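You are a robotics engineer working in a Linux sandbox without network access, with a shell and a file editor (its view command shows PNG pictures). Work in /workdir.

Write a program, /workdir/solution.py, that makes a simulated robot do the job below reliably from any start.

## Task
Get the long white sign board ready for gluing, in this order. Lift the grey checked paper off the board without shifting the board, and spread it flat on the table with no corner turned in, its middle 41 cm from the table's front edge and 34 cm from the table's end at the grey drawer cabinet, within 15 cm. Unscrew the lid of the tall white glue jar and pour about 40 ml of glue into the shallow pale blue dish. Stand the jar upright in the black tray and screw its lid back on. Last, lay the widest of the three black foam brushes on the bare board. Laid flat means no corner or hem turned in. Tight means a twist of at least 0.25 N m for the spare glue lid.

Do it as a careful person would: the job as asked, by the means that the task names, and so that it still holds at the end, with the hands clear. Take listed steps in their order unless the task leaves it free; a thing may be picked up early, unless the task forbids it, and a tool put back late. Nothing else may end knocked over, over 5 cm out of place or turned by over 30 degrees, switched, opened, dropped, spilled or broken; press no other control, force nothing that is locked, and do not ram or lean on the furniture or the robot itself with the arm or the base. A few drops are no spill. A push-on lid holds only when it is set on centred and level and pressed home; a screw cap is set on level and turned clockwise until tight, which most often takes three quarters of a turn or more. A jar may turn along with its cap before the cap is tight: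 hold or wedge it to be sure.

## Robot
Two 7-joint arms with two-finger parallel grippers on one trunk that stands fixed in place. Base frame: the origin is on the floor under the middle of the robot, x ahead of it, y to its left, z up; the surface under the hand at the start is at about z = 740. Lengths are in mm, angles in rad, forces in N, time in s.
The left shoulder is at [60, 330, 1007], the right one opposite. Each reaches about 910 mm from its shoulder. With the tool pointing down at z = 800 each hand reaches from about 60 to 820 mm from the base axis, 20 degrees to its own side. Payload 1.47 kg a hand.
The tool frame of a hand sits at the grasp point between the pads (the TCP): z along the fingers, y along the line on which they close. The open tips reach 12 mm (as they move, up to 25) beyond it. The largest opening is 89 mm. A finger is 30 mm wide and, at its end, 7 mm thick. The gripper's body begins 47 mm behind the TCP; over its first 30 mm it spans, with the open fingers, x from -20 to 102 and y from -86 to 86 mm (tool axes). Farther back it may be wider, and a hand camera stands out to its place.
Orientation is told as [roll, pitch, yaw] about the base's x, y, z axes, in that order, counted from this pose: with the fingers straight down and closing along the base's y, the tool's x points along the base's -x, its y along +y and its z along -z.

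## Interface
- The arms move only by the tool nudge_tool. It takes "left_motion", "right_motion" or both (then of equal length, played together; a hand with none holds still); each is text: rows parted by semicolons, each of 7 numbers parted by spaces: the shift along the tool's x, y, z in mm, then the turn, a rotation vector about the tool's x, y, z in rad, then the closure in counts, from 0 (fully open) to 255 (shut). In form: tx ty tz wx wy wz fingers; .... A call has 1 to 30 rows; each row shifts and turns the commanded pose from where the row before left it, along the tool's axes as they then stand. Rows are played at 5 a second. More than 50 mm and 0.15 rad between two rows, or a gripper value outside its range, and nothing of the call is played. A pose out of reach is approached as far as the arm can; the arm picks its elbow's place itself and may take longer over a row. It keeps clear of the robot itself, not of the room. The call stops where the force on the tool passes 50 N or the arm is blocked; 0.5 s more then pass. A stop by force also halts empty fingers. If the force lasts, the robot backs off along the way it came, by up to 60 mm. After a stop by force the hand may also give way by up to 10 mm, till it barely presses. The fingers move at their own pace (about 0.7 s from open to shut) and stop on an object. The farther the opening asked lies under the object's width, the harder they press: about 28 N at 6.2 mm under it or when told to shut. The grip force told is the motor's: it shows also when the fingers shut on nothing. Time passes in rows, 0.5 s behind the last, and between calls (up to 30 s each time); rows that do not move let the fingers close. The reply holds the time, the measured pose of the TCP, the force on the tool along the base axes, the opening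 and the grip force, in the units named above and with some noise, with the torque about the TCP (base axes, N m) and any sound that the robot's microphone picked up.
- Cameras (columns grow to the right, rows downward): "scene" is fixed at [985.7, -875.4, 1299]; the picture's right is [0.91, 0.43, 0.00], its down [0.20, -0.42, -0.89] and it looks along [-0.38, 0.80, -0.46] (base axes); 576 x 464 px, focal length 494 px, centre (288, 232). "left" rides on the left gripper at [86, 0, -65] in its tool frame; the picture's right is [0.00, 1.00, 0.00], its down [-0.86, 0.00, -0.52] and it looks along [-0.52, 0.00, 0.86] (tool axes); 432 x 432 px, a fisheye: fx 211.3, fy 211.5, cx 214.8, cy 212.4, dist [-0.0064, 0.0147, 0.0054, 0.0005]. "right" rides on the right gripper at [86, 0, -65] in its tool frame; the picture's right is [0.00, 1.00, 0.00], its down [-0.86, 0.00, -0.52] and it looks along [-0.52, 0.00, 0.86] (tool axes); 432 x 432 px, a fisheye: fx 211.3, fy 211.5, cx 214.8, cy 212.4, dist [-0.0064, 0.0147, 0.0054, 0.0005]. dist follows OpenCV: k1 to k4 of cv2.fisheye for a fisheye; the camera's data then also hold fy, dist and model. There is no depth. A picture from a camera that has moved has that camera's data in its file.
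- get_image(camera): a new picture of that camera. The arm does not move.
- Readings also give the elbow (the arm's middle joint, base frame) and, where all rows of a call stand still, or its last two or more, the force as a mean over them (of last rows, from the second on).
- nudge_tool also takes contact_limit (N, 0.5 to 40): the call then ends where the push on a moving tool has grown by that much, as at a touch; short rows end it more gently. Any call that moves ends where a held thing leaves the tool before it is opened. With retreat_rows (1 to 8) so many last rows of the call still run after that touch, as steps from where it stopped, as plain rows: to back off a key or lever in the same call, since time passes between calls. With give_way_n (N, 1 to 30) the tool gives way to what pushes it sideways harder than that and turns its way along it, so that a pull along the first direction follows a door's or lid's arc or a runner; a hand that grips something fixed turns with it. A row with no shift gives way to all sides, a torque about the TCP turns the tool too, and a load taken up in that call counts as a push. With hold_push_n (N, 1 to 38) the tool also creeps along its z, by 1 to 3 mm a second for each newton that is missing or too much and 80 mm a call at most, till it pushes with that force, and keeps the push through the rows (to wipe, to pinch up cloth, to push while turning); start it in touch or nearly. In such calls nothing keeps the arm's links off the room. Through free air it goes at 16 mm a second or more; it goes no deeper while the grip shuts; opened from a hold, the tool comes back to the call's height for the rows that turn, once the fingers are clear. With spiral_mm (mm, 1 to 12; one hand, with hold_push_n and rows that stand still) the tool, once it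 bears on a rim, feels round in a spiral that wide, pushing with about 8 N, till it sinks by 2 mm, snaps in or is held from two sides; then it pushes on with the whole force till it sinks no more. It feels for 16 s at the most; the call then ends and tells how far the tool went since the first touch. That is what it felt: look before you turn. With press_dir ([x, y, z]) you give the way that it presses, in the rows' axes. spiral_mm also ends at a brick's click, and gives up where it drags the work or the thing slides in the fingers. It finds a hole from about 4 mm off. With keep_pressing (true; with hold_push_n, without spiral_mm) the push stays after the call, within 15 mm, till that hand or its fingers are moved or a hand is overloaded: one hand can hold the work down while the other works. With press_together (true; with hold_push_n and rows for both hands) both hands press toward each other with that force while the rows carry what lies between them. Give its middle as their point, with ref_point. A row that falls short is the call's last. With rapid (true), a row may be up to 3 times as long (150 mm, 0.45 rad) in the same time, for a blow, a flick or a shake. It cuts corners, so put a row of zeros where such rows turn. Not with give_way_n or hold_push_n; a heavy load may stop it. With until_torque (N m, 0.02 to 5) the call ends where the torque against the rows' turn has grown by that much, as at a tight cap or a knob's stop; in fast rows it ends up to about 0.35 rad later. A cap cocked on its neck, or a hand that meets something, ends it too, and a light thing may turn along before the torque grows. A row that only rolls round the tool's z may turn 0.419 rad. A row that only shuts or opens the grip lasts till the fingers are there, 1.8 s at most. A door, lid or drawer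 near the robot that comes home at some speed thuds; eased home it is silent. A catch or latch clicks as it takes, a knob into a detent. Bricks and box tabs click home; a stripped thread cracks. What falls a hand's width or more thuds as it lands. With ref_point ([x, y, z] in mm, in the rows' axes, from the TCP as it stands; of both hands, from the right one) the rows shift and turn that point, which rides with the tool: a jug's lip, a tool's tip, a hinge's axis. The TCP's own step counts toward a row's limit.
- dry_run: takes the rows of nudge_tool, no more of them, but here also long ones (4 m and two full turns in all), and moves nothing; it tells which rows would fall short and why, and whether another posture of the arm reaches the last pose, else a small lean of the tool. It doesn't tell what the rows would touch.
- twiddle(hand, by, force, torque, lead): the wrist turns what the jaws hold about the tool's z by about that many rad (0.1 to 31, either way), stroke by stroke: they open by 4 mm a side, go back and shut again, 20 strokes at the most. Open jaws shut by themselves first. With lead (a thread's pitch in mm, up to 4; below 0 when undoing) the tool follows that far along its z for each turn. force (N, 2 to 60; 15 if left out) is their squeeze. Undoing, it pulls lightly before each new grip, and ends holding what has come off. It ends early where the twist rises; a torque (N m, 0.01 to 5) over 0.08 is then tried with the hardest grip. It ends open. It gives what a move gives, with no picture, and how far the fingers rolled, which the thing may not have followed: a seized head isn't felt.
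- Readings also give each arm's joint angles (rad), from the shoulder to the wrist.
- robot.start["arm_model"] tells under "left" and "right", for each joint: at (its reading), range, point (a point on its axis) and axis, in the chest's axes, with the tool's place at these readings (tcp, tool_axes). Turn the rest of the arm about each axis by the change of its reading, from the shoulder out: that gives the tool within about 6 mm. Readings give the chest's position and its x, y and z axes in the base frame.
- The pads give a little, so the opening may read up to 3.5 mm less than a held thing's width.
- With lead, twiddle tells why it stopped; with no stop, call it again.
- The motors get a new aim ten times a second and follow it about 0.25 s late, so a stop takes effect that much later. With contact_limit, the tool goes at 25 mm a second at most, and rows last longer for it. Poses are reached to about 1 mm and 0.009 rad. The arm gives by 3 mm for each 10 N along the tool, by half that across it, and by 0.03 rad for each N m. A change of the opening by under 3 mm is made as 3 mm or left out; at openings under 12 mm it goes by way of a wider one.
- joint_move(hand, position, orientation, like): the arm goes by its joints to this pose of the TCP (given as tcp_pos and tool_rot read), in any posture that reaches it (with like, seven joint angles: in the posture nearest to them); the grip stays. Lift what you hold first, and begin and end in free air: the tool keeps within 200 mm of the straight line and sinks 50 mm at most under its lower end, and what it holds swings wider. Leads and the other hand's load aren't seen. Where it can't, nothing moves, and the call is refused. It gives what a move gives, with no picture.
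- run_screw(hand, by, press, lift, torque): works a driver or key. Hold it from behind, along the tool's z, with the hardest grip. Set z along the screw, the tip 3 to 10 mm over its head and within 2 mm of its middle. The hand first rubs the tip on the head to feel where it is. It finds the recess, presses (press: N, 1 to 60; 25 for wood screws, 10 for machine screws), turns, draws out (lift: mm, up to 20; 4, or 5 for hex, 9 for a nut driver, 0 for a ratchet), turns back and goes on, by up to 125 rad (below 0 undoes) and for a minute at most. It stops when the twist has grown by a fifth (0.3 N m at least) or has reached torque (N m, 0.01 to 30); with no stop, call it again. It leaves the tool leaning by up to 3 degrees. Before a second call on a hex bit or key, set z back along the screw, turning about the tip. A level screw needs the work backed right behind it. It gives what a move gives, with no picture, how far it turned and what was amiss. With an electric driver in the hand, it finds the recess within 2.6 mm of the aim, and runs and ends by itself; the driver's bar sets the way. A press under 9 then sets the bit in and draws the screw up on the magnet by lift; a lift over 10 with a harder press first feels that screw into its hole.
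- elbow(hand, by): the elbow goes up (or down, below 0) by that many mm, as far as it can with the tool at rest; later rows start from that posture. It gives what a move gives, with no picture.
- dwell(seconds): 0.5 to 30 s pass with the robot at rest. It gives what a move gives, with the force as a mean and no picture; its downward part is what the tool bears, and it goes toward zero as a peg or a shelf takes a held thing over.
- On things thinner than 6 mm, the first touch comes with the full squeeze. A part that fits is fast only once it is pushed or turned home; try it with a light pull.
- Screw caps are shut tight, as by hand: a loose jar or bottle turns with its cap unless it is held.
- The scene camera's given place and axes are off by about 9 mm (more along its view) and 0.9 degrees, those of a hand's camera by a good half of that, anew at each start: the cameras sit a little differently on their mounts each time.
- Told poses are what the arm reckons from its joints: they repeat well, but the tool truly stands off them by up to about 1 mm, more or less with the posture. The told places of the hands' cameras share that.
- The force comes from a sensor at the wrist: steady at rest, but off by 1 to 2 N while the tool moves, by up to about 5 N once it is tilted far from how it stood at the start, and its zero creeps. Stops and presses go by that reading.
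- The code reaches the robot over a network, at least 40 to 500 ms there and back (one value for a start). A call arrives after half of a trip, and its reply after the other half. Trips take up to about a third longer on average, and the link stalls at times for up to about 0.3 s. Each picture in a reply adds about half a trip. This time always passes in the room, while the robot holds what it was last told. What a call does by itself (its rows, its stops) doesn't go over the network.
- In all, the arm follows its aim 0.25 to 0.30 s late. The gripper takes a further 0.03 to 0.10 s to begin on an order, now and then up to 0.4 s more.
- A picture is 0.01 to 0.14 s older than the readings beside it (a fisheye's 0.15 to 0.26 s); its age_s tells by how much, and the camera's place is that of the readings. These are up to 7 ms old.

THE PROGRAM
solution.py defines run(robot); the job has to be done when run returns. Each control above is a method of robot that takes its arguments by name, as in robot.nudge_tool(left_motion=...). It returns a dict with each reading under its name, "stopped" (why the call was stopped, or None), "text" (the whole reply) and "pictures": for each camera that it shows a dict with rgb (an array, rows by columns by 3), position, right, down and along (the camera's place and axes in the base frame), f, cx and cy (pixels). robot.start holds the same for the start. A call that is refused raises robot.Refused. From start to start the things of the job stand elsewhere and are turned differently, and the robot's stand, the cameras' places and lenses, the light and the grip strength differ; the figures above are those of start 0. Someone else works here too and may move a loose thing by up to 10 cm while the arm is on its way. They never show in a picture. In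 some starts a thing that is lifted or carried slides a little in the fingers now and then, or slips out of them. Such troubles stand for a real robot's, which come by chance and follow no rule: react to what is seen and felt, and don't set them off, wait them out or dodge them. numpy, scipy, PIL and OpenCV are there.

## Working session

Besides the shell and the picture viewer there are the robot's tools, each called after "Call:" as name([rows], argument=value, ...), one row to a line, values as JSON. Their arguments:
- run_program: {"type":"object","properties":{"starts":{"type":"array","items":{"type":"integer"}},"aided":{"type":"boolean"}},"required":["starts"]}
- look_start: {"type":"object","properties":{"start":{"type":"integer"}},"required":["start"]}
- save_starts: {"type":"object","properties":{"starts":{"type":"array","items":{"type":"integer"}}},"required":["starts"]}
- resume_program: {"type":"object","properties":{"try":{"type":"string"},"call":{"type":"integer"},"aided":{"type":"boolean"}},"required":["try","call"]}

Start 0 reads:
time_s: 0.0
left_tcp_pos: [454.9, 85.7, 1015.6]
left_tool_rot: [0.0, 0.0, 0.0]
left_ft_force: [0.0, 0.0, 0.0]
left_moment: [0.0, 0.0, 0.0]
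left_width: 88.8
left_gripper_force: 0.1
left_joint angles: [0.499, -0.044, 0.052, 1.951, 0.003, 1.236, -2.59]
left_elbow: [93.1, 309.1, 1302.0]
right_tcp_pos: [436.8, -411.1, 1071.1]
right_tool_rot: [-0.002, 0.0, 0.0]
right_ft_force: [0.0, 0.0, 0.0]
right_moment: [0.0, 0.0, 0.0]
right_width: 88.8
right_gripper_force: 0.1
right_joint angles: [-1.19, -0.482, 0.77, 2.051, 0.33, 1.456, 2.62]
right_elbow: [56.0, -220.8, 1283.9]
chest position: [0.2, 0.1, 1007.0]
chest axes: [[1.0, -0.0002, 0.0], [0.0002, 1.0, 0.0], [0.0, 0.0, 1.0]]
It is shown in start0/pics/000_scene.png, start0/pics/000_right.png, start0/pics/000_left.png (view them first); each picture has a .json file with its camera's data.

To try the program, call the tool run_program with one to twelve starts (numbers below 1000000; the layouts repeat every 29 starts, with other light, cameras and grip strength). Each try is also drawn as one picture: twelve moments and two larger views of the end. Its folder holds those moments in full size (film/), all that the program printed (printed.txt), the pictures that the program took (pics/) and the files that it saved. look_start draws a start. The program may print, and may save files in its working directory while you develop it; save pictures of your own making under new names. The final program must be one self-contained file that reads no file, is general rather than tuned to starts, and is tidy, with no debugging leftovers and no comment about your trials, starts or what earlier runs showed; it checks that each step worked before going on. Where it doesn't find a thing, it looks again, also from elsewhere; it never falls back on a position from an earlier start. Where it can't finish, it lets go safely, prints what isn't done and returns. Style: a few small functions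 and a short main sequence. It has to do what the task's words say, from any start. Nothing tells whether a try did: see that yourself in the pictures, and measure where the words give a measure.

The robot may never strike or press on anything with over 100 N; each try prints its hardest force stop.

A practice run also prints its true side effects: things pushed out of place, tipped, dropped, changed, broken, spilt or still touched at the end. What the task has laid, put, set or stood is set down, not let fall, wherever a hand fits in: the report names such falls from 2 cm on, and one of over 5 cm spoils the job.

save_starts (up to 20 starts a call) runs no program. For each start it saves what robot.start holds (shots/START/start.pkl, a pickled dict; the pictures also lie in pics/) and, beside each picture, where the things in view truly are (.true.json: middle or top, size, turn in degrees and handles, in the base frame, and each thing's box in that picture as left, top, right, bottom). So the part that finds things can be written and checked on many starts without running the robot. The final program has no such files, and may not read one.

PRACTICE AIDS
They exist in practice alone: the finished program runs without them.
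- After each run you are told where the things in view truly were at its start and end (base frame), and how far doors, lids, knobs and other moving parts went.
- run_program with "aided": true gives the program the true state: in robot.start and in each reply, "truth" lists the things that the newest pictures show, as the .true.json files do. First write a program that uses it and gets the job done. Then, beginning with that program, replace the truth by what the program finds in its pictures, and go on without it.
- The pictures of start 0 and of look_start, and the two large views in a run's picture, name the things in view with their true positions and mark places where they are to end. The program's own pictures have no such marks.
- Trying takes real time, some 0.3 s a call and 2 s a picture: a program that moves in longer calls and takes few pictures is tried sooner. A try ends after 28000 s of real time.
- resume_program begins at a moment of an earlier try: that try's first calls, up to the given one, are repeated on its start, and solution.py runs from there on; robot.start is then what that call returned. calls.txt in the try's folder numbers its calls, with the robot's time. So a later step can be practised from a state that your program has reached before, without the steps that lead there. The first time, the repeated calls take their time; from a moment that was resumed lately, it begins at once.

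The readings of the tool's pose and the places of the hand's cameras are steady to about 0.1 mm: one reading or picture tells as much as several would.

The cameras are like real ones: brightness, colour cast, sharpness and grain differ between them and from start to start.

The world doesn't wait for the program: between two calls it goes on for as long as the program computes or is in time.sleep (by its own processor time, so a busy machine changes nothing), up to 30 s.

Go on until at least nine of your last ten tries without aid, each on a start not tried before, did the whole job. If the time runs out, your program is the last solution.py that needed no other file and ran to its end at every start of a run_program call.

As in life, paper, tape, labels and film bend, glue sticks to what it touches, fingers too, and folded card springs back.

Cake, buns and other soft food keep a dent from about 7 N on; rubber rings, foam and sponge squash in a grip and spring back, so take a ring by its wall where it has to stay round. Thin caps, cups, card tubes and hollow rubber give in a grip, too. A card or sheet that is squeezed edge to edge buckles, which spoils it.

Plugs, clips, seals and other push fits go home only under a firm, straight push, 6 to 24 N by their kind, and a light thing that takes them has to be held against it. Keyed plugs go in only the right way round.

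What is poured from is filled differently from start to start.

```bash
cd /workdir; ls -laR . | head -60; nproc; free -g; python3 -c "import cv2, numpy, scipy; print(cv2.__version__, numpy.__version__, scipy.__version__)"
```

```text
.:
total 16
drwxr-xr-x  4 agent agent 4096 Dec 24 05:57 .
drwxr-xr-x 22 root  root  4096 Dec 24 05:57 ..
drwxr-xr-x  2 agent agent 4096 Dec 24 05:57 pics
drwxr-xr-x  3 agent agent 4096 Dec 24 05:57 start0

./pics:
total 8
drwxr-xr-x 2 agent agent 4096 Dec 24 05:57 .
drwxr-xr-x 4 agent agent 4096 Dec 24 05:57 ..

./start0:
total 12
drwxr-xr-x 3 agent agent 4096 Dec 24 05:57 .
drwxr-xr-x 4 agent agent 4096 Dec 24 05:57 ..
drwxr-xr-x 2 agent agent 4096 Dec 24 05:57 pics

./start0/pics:
total 992
drwxr-xr-x 2 agent agent   4096 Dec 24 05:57 .
drwxr-xr-x 3 agent agent   4096 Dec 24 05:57 ..
-rw-r--r-- 1 agent agent    268 Jan  1  1970 000_left.json
-rw-r--r-- 1 agent agent 285400 Jan  1  1970 000_left.png
-rw-r--r-- 1 agent agent    271 Jan  1  1970 000_right.json
-rw-r--r-- 1 agent agent 271399 Jan  1  1970 000_right.png
-rw-r--r-- 1 agent agent    195 Jan  1  1970 000_scene.json
-rw-r--r-- 1 agent agent 431160 Jan  1  1970 000_scene.png
2
               total        used        free      shared  buff/cache   available
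Mem:               3           0           3           0           0           3
Swap:              0           0           0
4.12.0 2.3.5 1.16.1
```

View /workdir/start0/pics/000_scene.png

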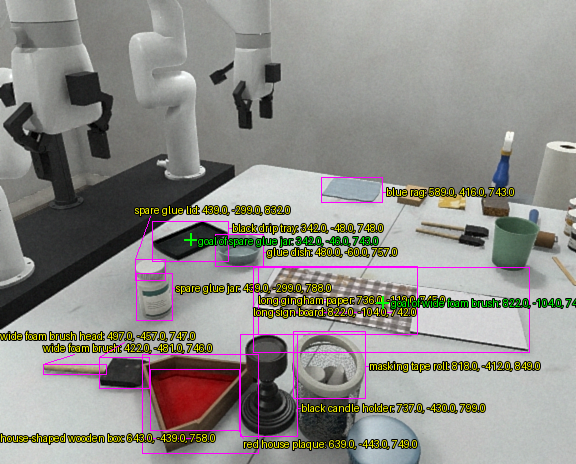

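View /workdir/start0/pics/000_left.png

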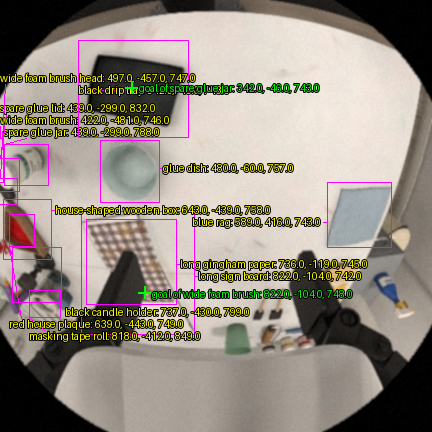

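View /workdir/start0/pics/000_right.png

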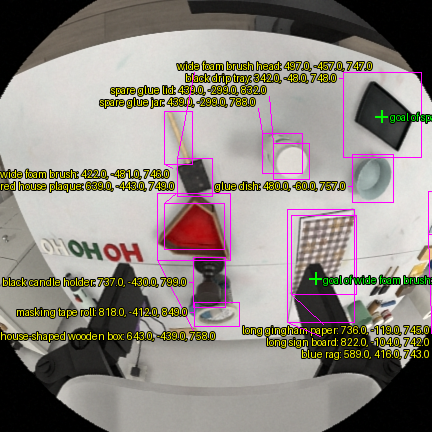

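Call:
save_starts(starts=[0,1,2,3,4,5,6,7,8,9,10,11,12,13,14,15,16,17,18,19])

```text
shots/0: start.pkl, pics/000_scene.true.json, pics/000_right.true.json, pics/000_left.true.json
shots/1: start.pkl, pics/000_scene.true.json, pics/000_right.true.json, pics/000_left.true.json
shots/2: start.pkl, pics/000_scene.true.json, pics/000_right.true.json, pics/000_left.true.json
shots/3: start.pkl, pics/000_scene.true.json, pics/000_right.true.json, pics/000_left.true.json
shots/4: start.pkl, pics/000_scene.true.json, pics/000_right.true.json, pics/000_left.true.json
shots/5: start.pkl, pics/000_scene.true.json, pics/000_right.true.json, pics/000_left.true.json
shots/6: start.pkl, pics/000_scene.true.json, pics/000_right.true.json, pics/000_left.true.json
shots/7: start.pkl, pics/000_scene.true.json, pics/000_right.true.json, pics/000_left.true.json
shots/8: start.pkl, pics/000_scene.true.json, pics/000_right.true.json, pics/000_left.true.json
shots/9: start.pkl, pics/000_scene.true.json, pics/000_right.true.json, pics/000_left.true.json
shots/10: start.pkl, pics/000_scene.true.json, pics/000_right.true.json, pics/000_left.true.json
shots/11: start.pkl, pics/000_scene.true.json, pics/000_right.true.json, pics/000_left.true.json
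shots/12: start.pkl, pics/000_scene.true.json, pics/000_right.true.json, pics/000_left.true.json
shots/13: start.pkl, pics/000_scene.true.json, pics/000_right.true.json, pics/000_left.true.json
shots/14: start.pkl, pics/000_scene.true.json, pics/000_right.true.json, pics/000_left.true.json
shots/15: start.pkl, pics/000_scene.true.json, pics/000_right.true.json, pics/000_left.true.json
shots/16: start.pkl, pics/000_scene.true.json, pics/000_right.true.json, pics/000_left.true.json
shots/17: start.pkl, pics/000_scene.true.json, pics/000_right.true.json, pics/000_left.true.json
shots/18: start.pkl, pics/000_scene.true.json, pics/000_right.true.json, pics/000_left.true.json
shots/19: start.pkl, pics/000_scene.true.json, pics/000_right.true.json, pics/000_left.true.json
```

```bash
cd /workdir; cat start0/pics/*.json; ls -R shots | head -40; ls pics | head
```

```text
{"position": [369.1, 85.0, 1080.1], "right": [0.0002, 1.0, 0.0009], "down": [0.8556, -0.0006, 0.5177], "along": [0.5177, 0.0007, -0.8556], "f": 211.3, "cx": 214.8, "cy": 212.4, "fy": 211.5, "dist": [-0.0064, 0.0147, 0.0054, 0.0005], "model": "fisheye", "age_s": 0.209}{"position": [350.8, -411.3, 1136.1], "right": [-0.0008, 1.0, -0.0003], "down": [0.8556, 0.0007, 0.5176], "along": [0.5176, 0.0002, -0.8556], "f": 211.3, "cx": 214.8, "cy": 212.4, "fy": 211.5, "dist": [-0.0064, 0.0147, 0.0054, 0.0005], "model": "fisheye", "age_s": 0.241}{"position": [985.7, -875.4, 1299.0], "right": [0.9051, 0.4251, 0.0], "down": [0.1972, -0.4198, -0.886], "along": [-0.3766, 0.8019, -0.4638], "f": 493.6, "cx": 288.0, "cy": 232.0, "age_s": 0.039}shots:
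0
1
10
11
12
13
14
15
16
17
18
19
2
3
4
5
6
7
8
9

shots/0:
pics
start.pkl

shots/0/pics:
000_left.json
000_left.png
000_left.true.json
000_right.json
000_right.png
000_right.true.json
000_scene.json
000_scene.png
000_scene.true.json

shots/1:
pics
start.pkl
```

Call:
save_starts(starts=[20,21,22,23,24,25,26,27,28,29,30,31,32,33,34,35,36,37,38,39])

```text
shots/20: start.pkl, pics/000_scene.true.json, pics/000_right.true.json, pics/000_left.true.json
shots/21: start.pkl, pics/000_scene.true.json, pics/000_right.true.json, pics/000_left.true.json
shots/22: start.pkl, pics/000_scene.true.json, pics/000_right.true.json, pics/000_left.true.json
shots/23: start.pkl, pics/000_scene.true.json, pics/000_right.true.json, pics/000_left.true.json
shots/24: start.pkl, pics/000_scene.true.json, pics/000_right.true.json, pics/000_left.true.json
shots/25: start.pkl, pics/000_scene.true.json, pics/000_right.true.json, pics/000_left.true.json
shots/26: start.pkl, pics/000_scene.true.json, pics/000_right.true.json, pics/000_left.true.json
shots/27: start.pkl, pics/000_scene.true.json, pics/000_right.true.json, pics/000_left.true.json
shots/28: start.pkl, pics/000_scene.true.json, pics/000_right.true.json, pics/000_left.true.json
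shots/29: start.pkl, pics/000_scene.true.json, pics/000_right.true.json, pics/000_left.true.json
shots/30: start.pkl, pics/000_scene.true.json, pics/000_right.true.json, pics/000_left.true.json
shots/31: start.pkl, pics/000_scene.true.json, pics/000_right.true.json, pics/000_left.true.json
shots/32: start.pkl, pics/000_scene.true.json, pics/000_right.true.json, pics/000_left.true.json
shots/33: start.pkl, pics/000_scene.true.json, pics/000_right.true.json, pics/000_left.true.json
shots/34: start.pkl, pics/000_scene.true.json, pics/000_right.true.json, pics/000_left.true.json
shots/35: start.pkl, pics/000_scene.true.json, pics/000_right.true.json, pics/000_left.true.json
shots/36: start.pkl, pics/000_scene.true.json, pics/000_right.true.json, pics/000_left.true.json
shots/37: start.pkl, pics/000_scene.true.json, pics/000_right.true.json, pics/000_left.true.json
shots/38: start.pkl, pics/000_scene.true.json, pics/000_right.true.json, pics/000_left.true.json
shots/39: start.pkl, pics/000_scene.true.json, pics/000_right.true.json, pics/000_left.true.json
```

```bash
cd /workdir; for c in scene left right; do echo == $c; cat shots/0/pics/000_$c.true.json; echo; done; python3 -c "
import pickle
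d=pickle.load(open('shots/0/start.pkl','rb'))
for k,v in d.items():
    if k=='pictures':
        for c,p in v.items(): print(c,{a:(b if a!='rgb' else b.shape) for a,b in p.items()})
    else: print(k,repr(v))
"
```

```text
== scene
{"time_s": 0.0, "things": [{"name": "long gingham paper", "centre": [736.0, -119.0, 745.0], "corners": [[884.0, -177.0, 745.0], [867.0, -28.0, 745.0], [588.0, -60.0, 745.0], [605.0, -209.0, 745.0]], "top_z": 745.0, "own_corners": [[588.0, -60.0, 745.0], [605.0, -209.0, 745.0], [884.0, -177.0, 745.0], [867.0, -28.0, 745.0]], "lies_open": 1.0, "box": [258, 266, 417, 334]}, {"name": "left of the table", "top": [635.0, 170.0, 740.0], "size": [310.0, 320.0], "yaw": -90.0}, {"name": "spare glue jar", "centre": [439.0, -299.0, 788.0], "size": [56.0, 56.0, 96.0], "yaw": 153.0, "tilt": 0, "foot_top_z": [740.0, 836.0], "box": [136, 273, 172, 320]}, {"name": "glue dish", "centre": [480.0, -60.0, 757.0], "size": [104.0, 101.0, 33.0], "yaw": -90.0, "tilt": 0, "foot_top_z": [740.0, 773.0], "box": [215, 234, 263, 266]}, {"name": "black drip tray", "top": [342.0, -46.0, 743.0], "size": [83.0, 134.0], "yaw": -18.0}, {"name": "wide foam brush", "centre": [422.0, -481.0, 746.0], "size": [103.0, 10.0, 10.0], "yaw": 18.0, "tilt": 1, "foot_top_z": [740.0, 751.0], "box": [43, 364, 106, 374]}, {"name": "long sign board", "centre": [822.0, -104.0, 742.0], "size": [150.0, 480.0, 5.0], "yaw": -80.0, "tilt": 0, "foot_top_z": [740.0, 745.0], "box": [253, 267, 529, 352]}, {"name": "spare glue lid", "centre": [439.0, -299.0, 832.0], "size": [51.0, 50.0, 15.0], "yaw": 153.0, "tilt": 0, "foot_top_z": [824.0, 839.0], "box": [135, 259, 165, 280]}, {"name": "black drip tray", "centre": [342.0, -48.0, 748.0], "size": [99.0, 153.0, 16.0], "yaw": -18.0, "tilt": 0, "foot_top_z": [740.0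, 756.0], "box": [152, 221, 228, 261]}, {"name": "wide foam brush head", "centre": [497.0, -457.0, 747.0], "corners": [[540.0, -468.0, 747.0], [526.0, -422.0, 747.0], [465.0, -442.0, 747.0], [480.0, -488.0, 747.0]], "top_z": 753.0, "box": [99, 357, 149, 388]}, {"name": "house-shaped wooden box", "centre": [643.0, -439.0, 758.0], "size": [157.0, 149.0, 36.0], "yaw": -130.0, "tilt": 0, "foot_top_z": [740.0, 776.0], "box": [142, 354, 258, 453]}, {"name": "red house plaque", "centre": [639.0, -443.0, 749.0], "size": [132.0, 127.0, 11.0], "yaw": -130.0, "tilt": 0, "foot_top_z": [743.0, 754.0], "box": [150, 369, 239, 430]}, {"name": "black candle holder", "centre": [737.0, -430.0, 799.0], "size": [80.0, 80.0, 119.0], "yaw": -90.0, "tilt": 0, "foot_top_z": [740.0, 859.0], "box": [240, 334, 297, 436]}, {"name": "masking tape roll", "centre": [818.0, -412.0, 849.0], "size": [115.0, 91.0, 12.0], "yaw": -55.0, "tilt": 0, "foot_top_z": [843.0, 855.0], "box": [293, 331, 365, 398]}, {"name": "blue rag", "centre": [589.0, 416.0, 743.0], "corners": [[665.0, 347.0, 746.0], [654.0, 494.0, 743.0], [507.0, 486.0, 743.0], [519.0, 339.0, 743.0]], "top_z": 746.0, "own_corners": [[507.0, 486.0, 743.0], [519.0, 339.0, 743.0], [665.0, 347.0, 746.0], [654.0, 494.0, 743.0]], "lies_open": 1.0, "box": [321, 177, 382, 202]}]}
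== left
{"time_s": 0.0, "things": [{"name": "long gingham paper", "centre": [736.0, -119.0, 745.0], "corners": [[884.0, -177.0, 745.0], [867.0, -28.0, 745.0], [588.0, -60.0, 745.0], [605.0, -209.0, 745.0]], "top_z": 745.0, "own_corners": [[588.0, -60.0, 745.0], [605.0, -209.0, 745.0], [884.0, -177.0, 745.0], [867.0, -28.0, 745.0]], "lies_open": 1.0, "box": [86, 219, 176, 304]}, {"name": "left of the table", "top": [635.0, 170.0, 740.0], "size": [310.0, 320.0], "yaw": -90.0}, {"name": "spare glue jar", "centre": [439.0, -299.0, 788.0], "size": [56.0, 56.0, 96.0], "yaw": 153.0, "tilt": 0, "foot_top_z": [740.0, 836.0], "box": [4, 144, 48, 185]}, {"name": "glue dish", "centre": [480.0, -60.0, 757.0], "size": [104.0, 101.0, 33.0], "yaw": -90.0, "tilt": 0, "foot_top_z": [740.0, 773.0], "box": [100, 140, 159, 202]}, {"name": "black drip tray", "top": [342.0, -46.0, 743.0], "size": [83.0, 134.0], "yaw": -18.0}, {"name": "wide foam brush", "centre": [422.0, -481.0, 746.0], "size": [103.0, 10.0, 10.0], "yaw": 18.0, "tilt": 1, "foot_top_z": [740.0, 751.0], "box": [-23, 138, 3, 182]}, {"name": "long sign board", "centre": [822.0, -104.0, 742.0], "size": [150.0, 480.0, 5.0], "yaw": -80.0, "tilt": 0, "foot_top_z": [740.0, 745.0], "box": [81, 211, 194, 334]}, {"name": "spare glue lid", "centre": [439.0, -299.0, 832.0], "size": [51.0, 50.0, 15.0], "yaw": 153.0, "tilt": 0, "foot_top_z": [824.0, 839.0], "box": [-6, 158, 19, 191]}, {"name": "black drip tray", "centre": [342.0, -48.0, 748.0], "size": [99.0, 153.0, 16.0], "yaw": -18.0, "tilt": 0, "foot_top_z": [740.0, 756.0], "box": [78, 40, 188, 137]}, {"name": "wide foam brush head", "centre": [497.0, -457.0, 747.0], "corners": [[540.0, -468.0, 747.0], [526.0, -422.0, 747.0], [465.0, -442.0, 747.0], [480.0, -488.0, 747.0]], "top_z": 753.0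, "box": [-6, 178, 17, 204]}, {"name": "house-shaped wooden box", "centre": [643.0, -439.0, 758.0], "size": [157.0, 149.0, 36.0], "yaw": -130.0, "tilt": 0, "foot_top_z": [740.0, 776.0], "box": [3, 199, 51, 259]}, {"name": "red house plaque", "centre": [639.0, -443.0, 749.0], "size": [132.0, 127.0, 11.0], "yaw": -130.0, "tilt": 0, "foot_top_z": [743.0, 754.0], "box": [9, 214, 34, 246]}, {"name": "black candle holder", "centre": [737.0, -430.0, 799.0], "size": [80.0, 80.0, 119.0], "yaw": -90.0, "tilt": 0, "foot_top_z": [740.0, 859.0], "box": [12, 247, 61, 302]}, {"name": "masking tape roll", "centre": [818.0, -412.0, 849.0], "size": [115.0, 91.0, 12.0], "yaw": -55.0, "tilt": 0, "foot_top_z": [843.0, 855.0], "box": [29, 290, 60, 317]}, {"name": "blue rag", "centre": [589.0, 416.0, 743.0], "corners": [[665.0, 347.0, 746.0], [654.0, 494.0, 743.0], [507.0, 486.0, 743.0], [519.0, 339.0, 743.0]], "top_z": 746.0, "own_corners": [[507.0, 486.0, 743.0], [519.0, 339.0, 743.0], [665.0, 347.0, 746.0], [654.0, 494.0, 743.0]], "lies_open": 1.0, "box": [327, 182, 391, 247]}]}
== right
{"time_s": 0.0, "things": [{"name": "long gingham paper", "centre": [736.0, -119.0, 745.0], "corners": [[884.0, -177.0, 745.0], [867.0, -28.0, 745.0], [588.0, -60.0, 745.0], [605.0, -209.0, 745.0]], "top_z": 745.0, "own_corners": [[588.0, -60.0, 745.0], [605.0, -209.0, 745.0], [884.0, -177.0, 745.0], [867.0, -28.0, 745.0]], "lies_open": 1.0, "box": [291, 215, 356, 294]}, {"name": "left of the table", "top": [635.0, 170.0, 740.0], "size": [310.0, 320.0], "yaw": -90.0}, {"name": "spare glue jar", "centre": [439.0, -299.0, 788.0], "size": [56.0, 56.0, 96.0], "yaw": 153.0, "tilt": 0, "foot_top_z": [740.0, 836.0], "box": [262, 133, 302, 173]}, {"name": "glue dish", "centre": [480.0, -60.0, 757.0], "size": [104.0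, 101.0, 33.0], "yaw": -90.0, "tilt": 0, "foot_top_z": [740.0, 773.0], "box": [352, 154, 393, 202]}, {"name": "black drip tray", "top": [342.0, -46.0, 743.0], "size": [83.0, 134.0], "yaw": -18.0}, {"name": "wide foam brush", "centre": [422.0, -481.0, 746.0], "size": [103.0, 10.0, 10.0], "yaw": 18.0, "tilt": 1, "foot_top_z": [740.0, 751.0], "box": [164, 111, 192, 164]}, {"name": "long sign board", "centre": [822.0, -104.0, 742.0], "size": [150.0, 480.0, 5.0], "yaw": -80.0, "tilt": 0, "foot_top_z": [740.0, 745.0], "box": [287, 209, 354, 322]}, {"name": "spare glue lid", "centre": [439.0, -299.0, 832.0], "size": [51.0, 50.0, 15.0], "yaw": 153.0, "tilt": 0, "foot_top_z": [824.0, 839.0], "box": [273, 143, 309, 179]}, {"name": "black drip tray", "centre": [342.0, -48.0, 748.0], "size": [99.0, 153.0, 16.0], "yaw": -18.0, "tilt": 0, "foot_top_z": [740.0, 756.0], "box": [343, 72, 421, 157]}, {"name": "wide foam brush head", "centre": [497.0, -457.0, 747.0], "corners": [[540.0, -468.0, 747.0], [526.0, -422.0, 747.0], [465.0, -442.0, 747.0], [480.0, -488.0, 747.0]], "top_z": 753.0, "box": [177, 158, 212, 196]}, {"name": "house-shaped wooden box", "centre": [643.0, -439.0, 758.0], "size": [157.0, 149.0, 36.0], "yaw": -130.0, "tilt": 0, "foot_top_z": [740.0, 776.0], "box": [157, 193, 230, 260]}, {"name": "red house plaque", "centre": [639.0, -443.0, 749.0], "size": [132.0, 127.0, 11.0], "yaw": -130.0, "tilt": 0, "foot_top_z": [743.0, 754.0], "box": [164, 203, 224, 249]}, {"name": "black candle holder", "centre": [737.0, -430.0, 799.0], "size": [80.0, 80.0, 119.0], "yaw": -90.0, "tilt": 0, "foot_top_z": [740.0, 859.0], "box": [193, 257, 225, 307]}, {"name": "masking tape roll", "centre": [818.0, -412.0, 849.0], "size": [115.0, 91.0, 12.0], "yaw": -55.0, "tilt": 0, "foot_top_z": [843.0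, 855.0], "box": [194, 302, 239, 326]}, {"name": "blue rag", "centre": [589.0, 416.0, 743.0], "corners": [[665.0, 347.0, 746.0], [654.0, 494.0, 743.0], [507.0, 486.0, 743.0], [519.0, 339.0, 743.0]], "top_z": 746.0, "own_corners": [[507.0, 486.0, 743.0], [519.0, 339.0, 743.0], [665.0, 347.0, 746.0], [654.0, 494.0, 743.0]], "lies_open": 1.0, "box": [428, 191, 461, 234]}]}
stopped None
text 'time_s: 0.0\nleft_tcp_pos: [454.9, 85.7, 1015.6]\nleft_tool_rot: [0.0, 0.0, 0.0]\nleft_ft_force: [0.0, 0.0, 0.0]\nleft_moment: [0.0, 0.0, 0.0]\nleft_width: 88.8\nleft_gripper_force: 0.1\nleft_joint angles: [0.499, -0.044, 0.052, 1.951, 0.003, 1.236, -2.59]\nleft_elbow: [93.1, 309.1, 1302.0]\nright_tcp_pos: [436.8, -411.1, 1071.1]\nright_tool_rot: [-0.002, 0.0, 0.0]\nright_ft_force: [0.0, 0.0, 0.0]\nright_moment: [0.0, 0.0, 0.0]\nright_width: 88.8\nright_gripper_force: 0.1\nright_joint angles: [-1.19, -0.482, 0.77, 2.051, 0.33, 1.456, 2.62]\nright_elbow: [56.0, -220.8, 1283.9]\nchest position: [0.2, 0.1, 1007.0]\nchest axes: [[1.0, -0.0002, 0.0], [0.0002, 1.0, 0.0], [0.0, 0.0, 1.0]]'
time_s 0.0
left_tcp_pos [454.9, 85.7, 1015.6]
left_tool_rot [0.0, 0.0, 0.0]
left_ft_force [0.0, 0.0, 0.0]
left_moment [0.0, 0.0, 0.0]
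left_width 88.8
left_gripper_force 0.1
left_joint angles [0.499, -0.044, 0.052, 1.951, 0.003, 1.236, -2.59]
left_elbow [93.1, 309.1, 1302.0]
right_tcp_pos [436.8, -411.1, 1071.1]
right_tool_rot [-0.002, 0.0, 0.0]
right_ft_force [0.0, 0.0, 0.0]
right_moment [0.0, 0.0, 0.0]
right_width 88.8
right_gripper_force 0.1
right_joint angles [-1.19, -0.482, 0.77, 2.051, 0.33, 1.456, 2.62]
right_elbow [56.0, -220.8, 1283.9]
chest position [0.2, 0.1, 1007.0]
chest axes [[1.0, -0.0002, 0.0], [0.0002, 1.0, 0.0], [0.0, 0.0, 1.0]]
scene {'position': array([ 985.7, -875.4, 1299. ]), 'right': array([0.9051, 0.4251, 0.    ]), 'down': array([ 0.1972, -0.4198, -0.886 ]), 'along': array([-0.3766,  0.8019, -0.4638]), 'f': 493.6, 'cx': 288.0, 'cy': 232.0, 'age_s': 0.039, 'rgb': (464, 576, 3)}
right {'position': array([ 350.8, -411.3, 1136.1]), 'right': array([-8.e-04,  1.e+00, -3.e-04]), 'down': array([8.556e-01, 7.000e-04, 5.176e-01]), 'along': array([ 5.176e-01,  2.000e-04, -8.556e-01]), 'f': 211.3, 'cx': 214.8, 'cy': 212.4, 'fy': 211.5, 'dist': array([-0.0064,  0.0147,  0.0054,  0.0005]), 'model': 'fisheye', 'age_s': 0.241, 'rgb': (432, 432, 3)}
left {'position': array([ 369.1,   85. , 1080.1]), 'right': array([2.e-04, 1.e+00, 9.e-04]), 'down': array([ 8.556e-01, -6.000e-04,  5.177e-01]), 'along': array([ 5.177e-01,  7.000e-04, -8.556e-01]), 'f': 211.3, 'cx': 214.8, 'cy': 212.4, 'fy': 211.5, 'dist': array([-0.0064,  0.0147,  0.0054,  0.0005]), 'model': 'fisheye', 'age_s': 0.209, 'rgb': (432, 432, 3)}
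arm_model {'left': {'at': [0.49969, -0.04416, 0.05323, 1.95058, 0.00262, 1.23552, -2.58989], 'range': [[-3.05433, 3.05433], [-2.02458, 2.05949], [-3.05433, 3.05433], [-0.05236, 3.15905], [-3.05433, 3.05433], [-1.65806, 3.10669], [-3.05433, 3.05433]], 'point': [[60.0, 330.0, 0.0], [60.0, 330.0, 0.0], [48.6, 336.2, 292.7], [93.3, 308.7, 295.0], [390.3, 125.6, 255.4], [390.3, 125.6, 255.4], [455.0, 85.7, 158.4]], 'axis': [[0.0, 0.0, -1.0], [0.4791, 0.8778, 0.0], [0.0387, -0.0211, -0.999], [0.525, 0.8511, 0.0023], [-0.804, 0.4951, 0.3293], [0.5243, 0.8516, -0.0001], [0.0003, 0.0, 1.0]], 'slides': [False, False, False, False, False, False, False], 'tcp': [454.9, 85.7, 8.6], 'tool_axes': [[-1.0, 0.0002, 0.0003], [0.0002, 1.0, 0.0], [-0.0003, 0.0, -1.0]]}, 'right': {'at': [-1.19101, -0.48154, 0.76986, 2.05076, 0.32934, 1.45578, 2.62044], 'range': [[-3.05433, 3.05433], [-2.02458, 2.05949], [-3.05433, 3.05433], [-0.05236, 3.15905], [-3.05433, 3.05433], [-1.65806, 3.10669], [-3.05433, 3.05433]], 'point': [[60.0, -330.0, 0.0], [60.0, -330.0, 0.0], [9.7, -204.0, 259.7], [56.0, -221.4, 277.1], [371.0, -373.0, 310.8], [371.0, -373.0, 310.8], [436.9, -410.9, 213.8]], 'axis': [[0.0, 0.0, 1.0], [0.9287, 0.3707, 0.0], [-0.1717, 0.4301, 0.8863], [0.4381, 0.8391, -0.3224], [0.8619, -0.494, -0.1143], [0.4971, 0.8677, -0.0012], [-0.0002, -0.0013, -1.0]], 'slides': [False, False, False, False, False, False, False], 'tcp': [436.9, -411.1, 64.0], 'tool_axes': [[-1.0, -0.0009, 0.0002], [-0.0009, 1.0, -0.0013], [-0.0002, -0.0013, -1.0]]}}
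```

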